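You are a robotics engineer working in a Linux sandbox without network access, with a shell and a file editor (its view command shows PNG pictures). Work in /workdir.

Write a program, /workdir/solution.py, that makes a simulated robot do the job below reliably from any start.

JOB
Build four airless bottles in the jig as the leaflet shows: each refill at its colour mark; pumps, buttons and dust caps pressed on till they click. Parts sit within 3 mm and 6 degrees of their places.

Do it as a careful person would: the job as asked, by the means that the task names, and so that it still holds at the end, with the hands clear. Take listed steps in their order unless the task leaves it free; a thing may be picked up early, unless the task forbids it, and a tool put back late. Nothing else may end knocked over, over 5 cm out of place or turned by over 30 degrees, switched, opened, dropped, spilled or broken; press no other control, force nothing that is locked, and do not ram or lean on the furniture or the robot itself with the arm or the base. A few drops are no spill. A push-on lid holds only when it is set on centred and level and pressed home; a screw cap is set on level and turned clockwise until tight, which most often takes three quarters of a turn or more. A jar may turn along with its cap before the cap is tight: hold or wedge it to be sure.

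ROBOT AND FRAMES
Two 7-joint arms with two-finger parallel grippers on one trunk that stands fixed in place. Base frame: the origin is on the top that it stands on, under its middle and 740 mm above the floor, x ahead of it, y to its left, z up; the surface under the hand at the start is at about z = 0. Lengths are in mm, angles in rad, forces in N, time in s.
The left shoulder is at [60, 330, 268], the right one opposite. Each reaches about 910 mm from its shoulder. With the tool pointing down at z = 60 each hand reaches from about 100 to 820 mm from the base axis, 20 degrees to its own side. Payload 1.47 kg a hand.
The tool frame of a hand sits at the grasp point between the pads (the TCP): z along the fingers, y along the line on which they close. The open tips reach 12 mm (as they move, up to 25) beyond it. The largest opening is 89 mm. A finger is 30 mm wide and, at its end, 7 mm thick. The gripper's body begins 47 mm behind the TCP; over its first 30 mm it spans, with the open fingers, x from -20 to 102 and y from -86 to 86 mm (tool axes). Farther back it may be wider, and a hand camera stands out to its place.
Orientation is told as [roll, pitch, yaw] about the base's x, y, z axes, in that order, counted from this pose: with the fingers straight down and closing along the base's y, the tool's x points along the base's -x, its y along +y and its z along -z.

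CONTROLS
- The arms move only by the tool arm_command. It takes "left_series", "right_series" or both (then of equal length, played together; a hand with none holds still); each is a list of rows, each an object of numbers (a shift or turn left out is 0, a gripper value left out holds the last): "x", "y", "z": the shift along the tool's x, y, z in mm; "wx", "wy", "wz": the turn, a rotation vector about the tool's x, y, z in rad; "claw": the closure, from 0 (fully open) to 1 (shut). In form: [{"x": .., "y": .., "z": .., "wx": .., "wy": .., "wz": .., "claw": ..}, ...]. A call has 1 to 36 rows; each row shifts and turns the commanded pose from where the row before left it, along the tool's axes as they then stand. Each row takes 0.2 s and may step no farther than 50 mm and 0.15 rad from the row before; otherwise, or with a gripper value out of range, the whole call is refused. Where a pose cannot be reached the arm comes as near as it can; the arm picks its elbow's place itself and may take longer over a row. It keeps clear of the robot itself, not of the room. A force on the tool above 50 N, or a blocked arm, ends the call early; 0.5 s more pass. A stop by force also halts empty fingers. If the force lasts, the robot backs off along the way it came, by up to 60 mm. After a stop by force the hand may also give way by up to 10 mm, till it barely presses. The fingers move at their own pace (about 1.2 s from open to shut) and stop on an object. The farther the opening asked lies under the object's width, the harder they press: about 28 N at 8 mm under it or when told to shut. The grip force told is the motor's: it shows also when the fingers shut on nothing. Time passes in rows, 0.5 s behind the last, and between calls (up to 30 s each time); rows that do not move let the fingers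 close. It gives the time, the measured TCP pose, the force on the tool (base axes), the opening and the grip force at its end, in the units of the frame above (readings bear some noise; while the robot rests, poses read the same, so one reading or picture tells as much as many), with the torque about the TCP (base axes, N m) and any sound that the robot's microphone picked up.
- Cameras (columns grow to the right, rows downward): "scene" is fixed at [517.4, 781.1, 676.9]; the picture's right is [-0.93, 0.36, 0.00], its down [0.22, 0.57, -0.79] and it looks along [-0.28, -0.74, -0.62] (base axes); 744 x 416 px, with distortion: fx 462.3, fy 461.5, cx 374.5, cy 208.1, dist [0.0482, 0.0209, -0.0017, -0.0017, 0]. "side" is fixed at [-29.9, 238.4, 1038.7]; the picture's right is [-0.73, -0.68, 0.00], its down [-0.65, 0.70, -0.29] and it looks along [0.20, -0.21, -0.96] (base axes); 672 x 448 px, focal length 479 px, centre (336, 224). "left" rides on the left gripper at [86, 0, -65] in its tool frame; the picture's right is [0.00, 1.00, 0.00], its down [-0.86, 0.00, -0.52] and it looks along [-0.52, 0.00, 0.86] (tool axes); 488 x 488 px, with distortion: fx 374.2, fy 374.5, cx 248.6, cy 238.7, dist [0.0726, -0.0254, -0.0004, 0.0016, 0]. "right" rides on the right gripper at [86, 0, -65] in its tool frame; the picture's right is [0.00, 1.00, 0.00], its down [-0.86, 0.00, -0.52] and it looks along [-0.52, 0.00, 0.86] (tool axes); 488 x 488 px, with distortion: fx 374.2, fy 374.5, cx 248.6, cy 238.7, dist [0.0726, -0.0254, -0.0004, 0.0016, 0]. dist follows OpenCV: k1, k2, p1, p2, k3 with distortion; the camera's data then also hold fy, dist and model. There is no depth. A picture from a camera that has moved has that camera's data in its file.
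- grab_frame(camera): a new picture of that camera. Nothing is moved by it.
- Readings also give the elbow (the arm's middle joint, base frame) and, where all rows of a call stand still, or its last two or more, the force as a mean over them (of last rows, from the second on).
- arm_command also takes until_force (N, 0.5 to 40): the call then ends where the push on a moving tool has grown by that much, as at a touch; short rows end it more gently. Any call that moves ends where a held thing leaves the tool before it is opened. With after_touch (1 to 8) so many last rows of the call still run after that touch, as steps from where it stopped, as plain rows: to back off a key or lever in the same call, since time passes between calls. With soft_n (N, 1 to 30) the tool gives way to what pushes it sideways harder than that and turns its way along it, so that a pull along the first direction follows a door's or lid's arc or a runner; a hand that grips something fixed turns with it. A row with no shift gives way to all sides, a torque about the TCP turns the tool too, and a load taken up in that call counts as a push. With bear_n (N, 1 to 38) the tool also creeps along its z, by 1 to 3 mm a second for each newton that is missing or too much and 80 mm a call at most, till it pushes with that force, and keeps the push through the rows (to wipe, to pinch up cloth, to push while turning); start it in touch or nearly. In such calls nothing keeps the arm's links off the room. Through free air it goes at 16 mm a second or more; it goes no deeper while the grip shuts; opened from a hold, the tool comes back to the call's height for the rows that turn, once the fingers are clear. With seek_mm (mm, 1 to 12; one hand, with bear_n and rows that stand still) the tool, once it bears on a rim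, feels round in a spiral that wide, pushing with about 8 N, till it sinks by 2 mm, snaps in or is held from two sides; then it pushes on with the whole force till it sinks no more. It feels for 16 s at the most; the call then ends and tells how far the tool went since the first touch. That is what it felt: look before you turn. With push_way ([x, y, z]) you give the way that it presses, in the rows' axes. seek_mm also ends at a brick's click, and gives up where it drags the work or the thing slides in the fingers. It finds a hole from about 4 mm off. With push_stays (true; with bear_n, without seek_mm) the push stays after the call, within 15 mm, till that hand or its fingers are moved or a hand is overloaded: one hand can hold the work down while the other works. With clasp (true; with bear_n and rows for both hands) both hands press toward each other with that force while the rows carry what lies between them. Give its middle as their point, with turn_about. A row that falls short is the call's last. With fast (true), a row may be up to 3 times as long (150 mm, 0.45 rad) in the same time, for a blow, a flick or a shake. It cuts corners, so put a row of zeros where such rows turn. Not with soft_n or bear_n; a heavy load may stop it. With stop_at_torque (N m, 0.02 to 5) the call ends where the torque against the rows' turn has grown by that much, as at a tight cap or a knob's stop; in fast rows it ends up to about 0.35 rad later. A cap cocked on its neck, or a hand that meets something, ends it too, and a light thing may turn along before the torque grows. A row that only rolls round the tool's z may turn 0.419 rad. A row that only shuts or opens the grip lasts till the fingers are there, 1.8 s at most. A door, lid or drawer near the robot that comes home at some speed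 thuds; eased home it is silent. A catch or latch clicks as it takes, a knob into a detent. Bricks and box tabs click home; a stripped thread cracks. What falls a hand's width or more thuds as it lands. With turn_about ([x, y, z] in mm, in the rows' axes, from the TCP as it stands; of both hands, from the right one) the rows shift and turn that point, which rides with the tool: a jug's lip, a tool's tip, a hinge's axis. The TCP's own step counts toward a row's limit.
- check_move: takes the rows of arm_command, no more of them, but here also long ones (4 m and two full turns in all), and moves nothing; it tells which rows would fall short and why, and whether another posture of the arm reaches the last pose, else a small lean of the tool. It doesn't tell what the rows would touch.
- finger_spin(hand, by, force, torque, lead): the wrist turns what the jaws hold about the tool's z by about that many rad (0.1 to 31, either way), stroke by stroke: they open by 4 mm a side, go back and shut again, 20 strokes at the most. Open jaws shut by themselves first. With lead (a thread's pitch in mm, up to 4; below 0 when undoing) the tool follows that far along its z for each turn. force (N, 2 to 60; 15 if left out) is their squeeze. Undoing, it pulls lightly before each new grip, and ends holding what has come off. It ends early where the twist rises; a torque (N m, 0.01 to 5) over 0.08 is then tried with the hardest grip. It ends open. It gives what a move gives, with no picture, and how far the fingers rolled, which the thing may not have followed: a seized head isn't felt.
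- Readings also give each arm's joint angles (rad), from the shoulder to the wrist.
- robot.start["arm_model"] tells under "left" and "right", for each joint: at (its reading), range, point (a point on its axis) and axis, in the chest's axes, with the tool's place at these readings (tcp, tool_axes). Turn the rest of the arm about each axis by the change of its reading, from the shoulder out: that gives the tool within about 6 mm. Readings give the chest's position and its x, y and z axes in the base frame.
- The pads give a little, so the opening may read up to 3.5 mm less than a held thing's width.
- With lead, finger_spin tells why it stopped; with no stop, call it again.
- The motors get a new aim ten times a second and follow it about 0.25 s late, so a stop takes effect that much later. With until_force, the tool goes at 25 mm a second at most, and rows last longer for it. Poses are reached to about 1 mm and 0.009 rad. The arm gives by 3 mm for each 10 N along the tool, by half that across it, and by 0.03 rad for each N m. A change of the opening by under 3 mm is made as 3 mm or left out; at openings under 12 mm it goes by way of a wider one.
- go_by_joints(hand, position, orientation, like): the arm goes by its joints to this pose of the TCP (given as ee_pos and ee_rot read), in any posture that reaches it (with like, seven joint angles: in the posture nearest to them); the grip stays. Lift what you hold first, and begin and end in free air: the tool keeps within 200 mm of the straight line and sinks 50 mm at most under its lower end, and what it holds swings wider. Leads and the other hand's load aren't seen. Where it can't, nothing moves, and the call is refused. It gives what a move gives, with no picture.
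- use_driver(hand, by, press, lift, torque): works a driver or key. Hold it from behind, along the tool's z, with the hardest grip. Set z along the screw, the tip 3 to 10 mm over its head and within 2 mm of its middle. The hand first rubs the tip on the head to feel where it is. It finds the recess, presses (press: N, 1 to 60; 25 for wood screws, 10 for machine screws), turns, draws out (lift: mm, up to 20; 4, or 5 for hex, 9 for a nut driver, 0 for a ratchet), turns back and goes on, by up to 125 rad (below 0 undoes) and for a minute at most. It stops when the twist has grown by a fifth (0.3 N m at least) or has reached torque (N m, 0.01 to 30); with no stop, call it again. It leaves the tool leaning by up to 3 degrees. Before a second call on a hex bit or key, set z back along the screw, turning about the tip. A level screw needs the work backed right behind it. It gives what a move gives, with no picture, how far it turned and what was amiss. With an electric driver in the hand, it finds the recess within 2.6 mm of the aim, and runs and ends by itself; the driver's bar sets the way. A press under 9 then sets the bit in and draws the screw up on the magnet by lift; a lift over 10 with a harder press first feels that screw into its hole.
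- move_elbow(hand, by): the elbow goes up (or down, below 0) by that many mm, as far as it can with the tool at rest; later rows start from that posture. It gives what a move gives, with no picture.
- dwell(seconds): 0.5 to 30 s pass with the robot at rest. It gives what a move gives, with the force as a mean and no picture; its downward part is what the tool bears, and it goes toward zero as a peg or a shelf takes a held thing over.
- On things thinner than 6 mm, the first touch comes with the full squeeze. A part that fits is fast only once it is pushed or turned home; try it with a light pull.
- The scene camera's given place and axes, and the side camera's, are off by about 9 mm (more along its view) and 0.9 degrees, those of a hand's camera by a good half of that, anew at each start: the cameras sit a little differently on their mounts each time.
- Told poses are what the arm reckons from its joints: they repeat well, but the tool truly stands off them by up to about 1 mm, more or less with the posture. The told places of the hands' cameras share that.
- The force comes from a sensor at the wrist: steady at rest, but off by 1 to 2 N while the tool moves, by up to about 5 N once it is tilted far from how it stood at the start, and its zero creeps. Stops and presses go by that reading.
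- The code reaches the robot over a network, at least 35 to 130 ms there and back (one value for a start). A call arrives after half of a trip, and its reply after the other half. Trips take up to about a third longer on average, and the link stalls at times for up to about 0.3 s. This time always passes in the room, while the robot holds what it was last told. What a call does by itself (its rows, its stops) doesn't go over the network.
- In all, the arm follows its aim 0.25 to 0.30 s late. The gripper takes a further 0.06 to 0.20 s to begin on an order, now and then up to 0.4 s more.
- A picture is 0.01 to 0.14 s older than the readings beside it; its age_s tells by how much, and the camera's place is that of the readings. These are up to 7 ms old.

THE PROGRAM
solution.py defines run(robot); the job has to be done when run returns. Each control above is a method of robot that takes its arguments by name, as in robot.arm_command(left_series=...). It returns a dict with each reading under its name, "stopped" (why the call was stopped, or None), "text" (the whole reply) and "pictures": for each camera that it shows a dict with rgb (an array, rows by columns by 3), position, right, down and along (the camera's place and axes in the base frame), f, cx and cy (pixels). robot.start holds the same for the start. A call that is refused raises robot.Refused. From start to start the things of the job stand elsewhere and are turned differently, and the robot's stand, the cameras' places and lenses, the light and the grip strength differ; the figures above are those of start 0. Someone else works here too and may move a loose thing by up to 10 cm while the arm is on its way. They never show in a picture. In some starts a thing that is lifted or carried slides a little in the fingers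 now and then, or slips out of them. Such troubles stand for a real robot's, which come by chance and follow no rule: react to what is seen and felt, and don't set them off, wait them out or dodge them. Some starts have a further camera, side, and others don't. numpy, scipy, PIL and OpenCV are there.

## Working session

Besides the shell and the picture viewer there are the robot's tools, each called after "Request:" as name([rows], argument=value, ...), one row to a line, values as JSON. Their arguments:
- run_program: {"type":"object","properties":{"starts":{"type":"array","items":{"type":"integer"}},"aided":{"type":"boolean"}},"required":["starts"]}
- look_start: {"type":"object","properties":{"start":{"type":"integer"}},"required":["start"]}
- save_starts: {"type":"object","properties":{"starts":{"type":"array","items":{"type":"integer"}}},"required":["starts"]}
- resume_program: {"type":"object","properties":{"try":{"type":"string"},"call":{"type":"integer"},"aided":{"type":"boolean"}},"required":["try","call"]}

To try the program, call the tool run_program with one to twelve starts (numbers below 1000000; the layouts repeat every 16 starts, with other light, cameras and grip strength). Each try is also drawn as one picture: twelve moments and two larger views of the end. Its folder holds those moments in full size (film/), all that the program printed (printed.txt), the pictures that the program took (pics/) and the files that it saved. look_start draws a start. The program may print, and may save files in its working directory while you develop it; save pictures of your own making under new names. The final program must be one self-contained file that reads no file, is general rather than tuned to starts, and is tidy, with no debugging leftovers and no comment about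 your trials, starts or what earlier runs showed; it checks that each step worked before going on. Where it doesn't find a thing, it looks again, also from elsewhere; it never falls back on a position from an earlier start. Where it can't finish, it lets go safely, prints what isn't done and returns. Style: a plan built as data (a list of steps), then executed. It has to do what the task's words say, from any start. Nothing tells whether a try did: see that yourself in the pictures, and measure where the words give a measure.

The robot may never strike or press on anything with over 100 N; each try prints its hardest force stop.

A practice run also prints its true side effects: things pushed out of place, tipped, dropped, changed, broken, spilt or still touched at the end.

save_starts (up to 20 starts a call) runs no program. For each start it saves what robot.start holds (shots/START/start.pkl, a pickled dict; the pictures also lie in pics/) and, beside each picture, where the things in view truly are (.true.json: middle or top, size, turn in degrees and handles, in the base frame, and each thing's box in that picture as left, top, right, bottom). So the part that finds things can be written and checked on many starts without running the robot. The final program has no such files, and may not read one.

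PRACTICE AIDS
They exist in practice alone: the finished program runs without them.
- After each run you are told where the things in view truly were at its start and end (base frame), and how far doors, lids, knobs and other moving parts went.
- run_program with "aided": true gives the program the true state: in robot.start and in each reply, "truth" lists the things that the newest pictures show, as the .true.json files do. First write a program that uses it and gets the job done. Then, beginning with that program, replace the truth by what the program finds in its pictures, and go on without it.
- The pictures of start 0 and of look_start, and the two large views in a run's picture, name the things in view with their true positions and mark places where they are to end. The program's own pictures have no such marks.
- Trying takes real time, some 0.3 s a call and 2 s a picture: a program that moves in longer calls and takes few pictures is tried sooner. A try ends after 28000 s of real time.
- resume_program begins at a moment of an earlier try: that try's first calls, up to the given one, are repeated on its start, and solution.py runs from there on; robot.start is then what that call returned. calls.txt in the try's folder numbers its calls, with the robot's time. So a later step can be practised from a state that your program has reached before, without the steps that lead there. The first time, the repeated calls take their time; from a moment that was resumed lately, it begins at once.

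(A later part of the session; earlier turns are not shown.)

View /workdir/work/m.png

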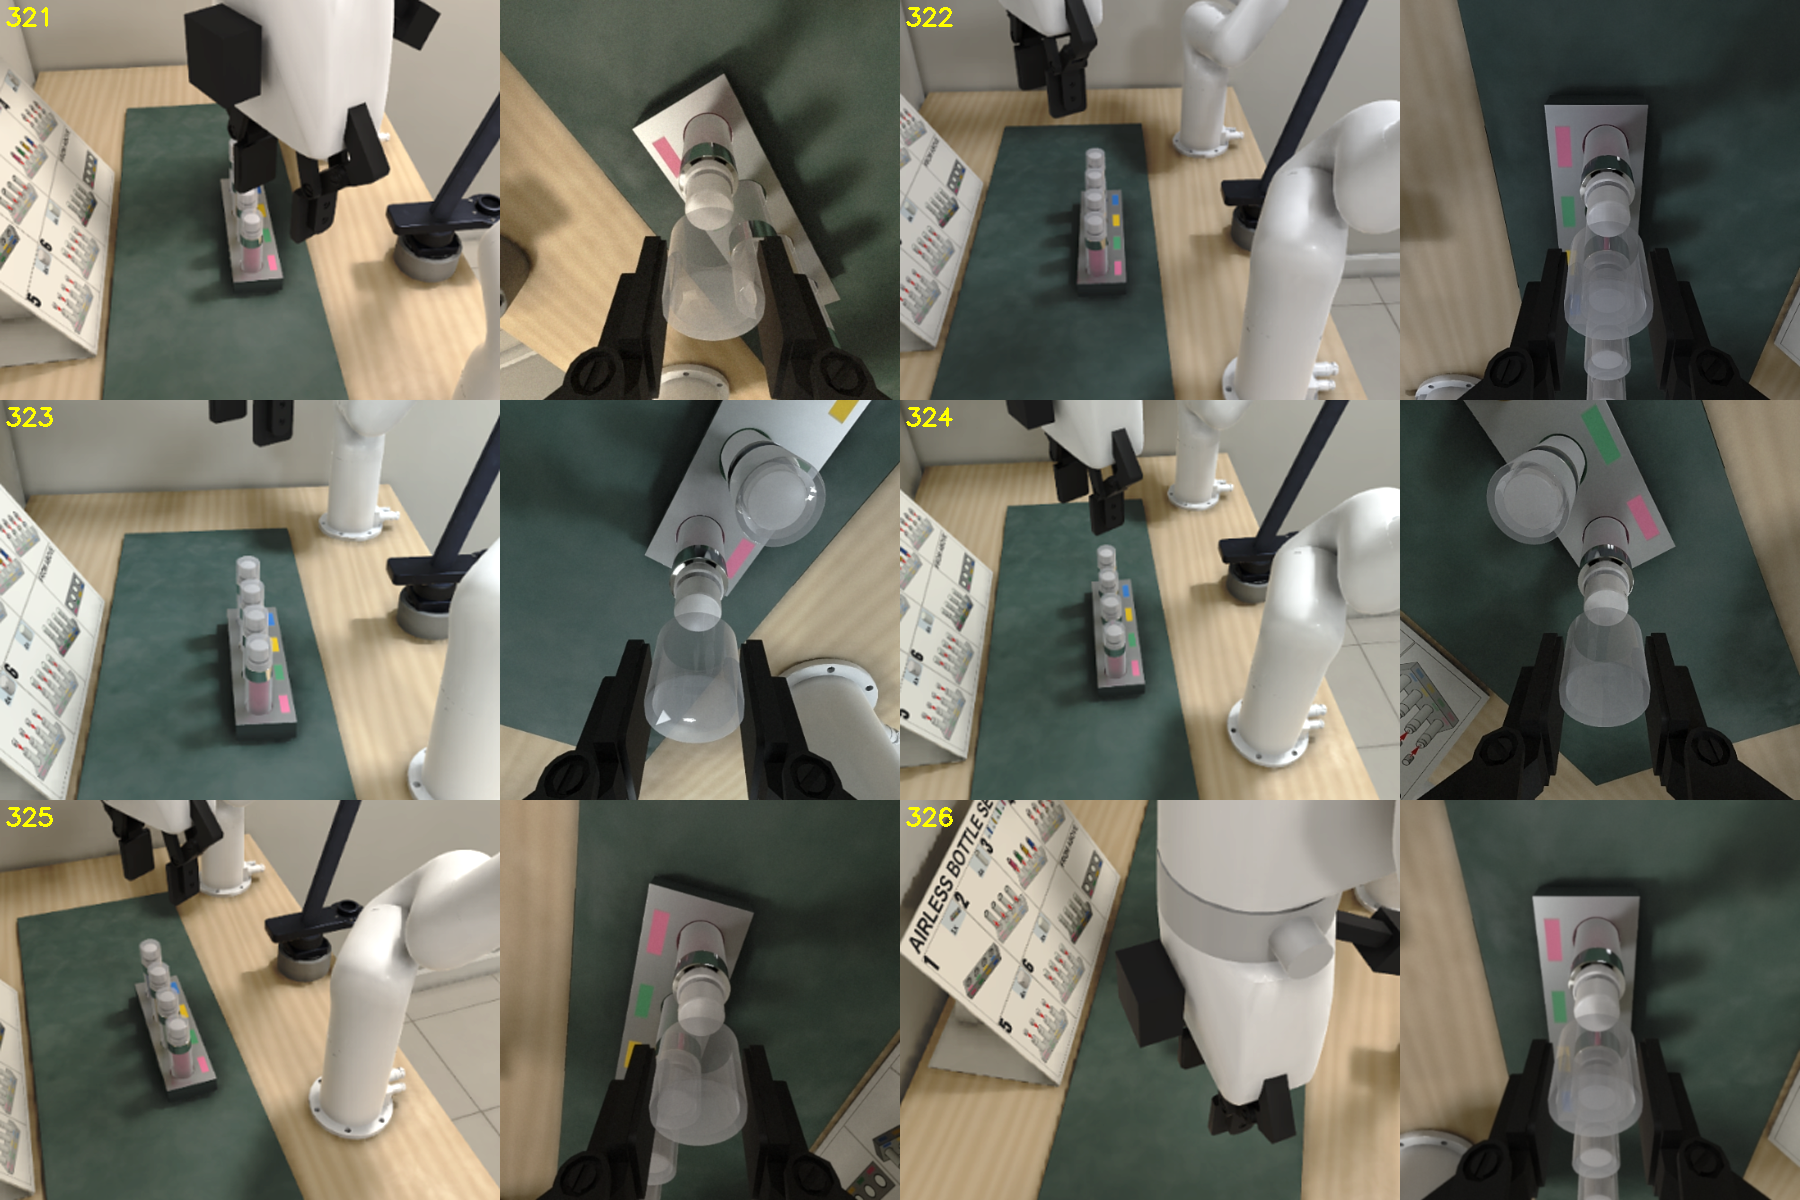

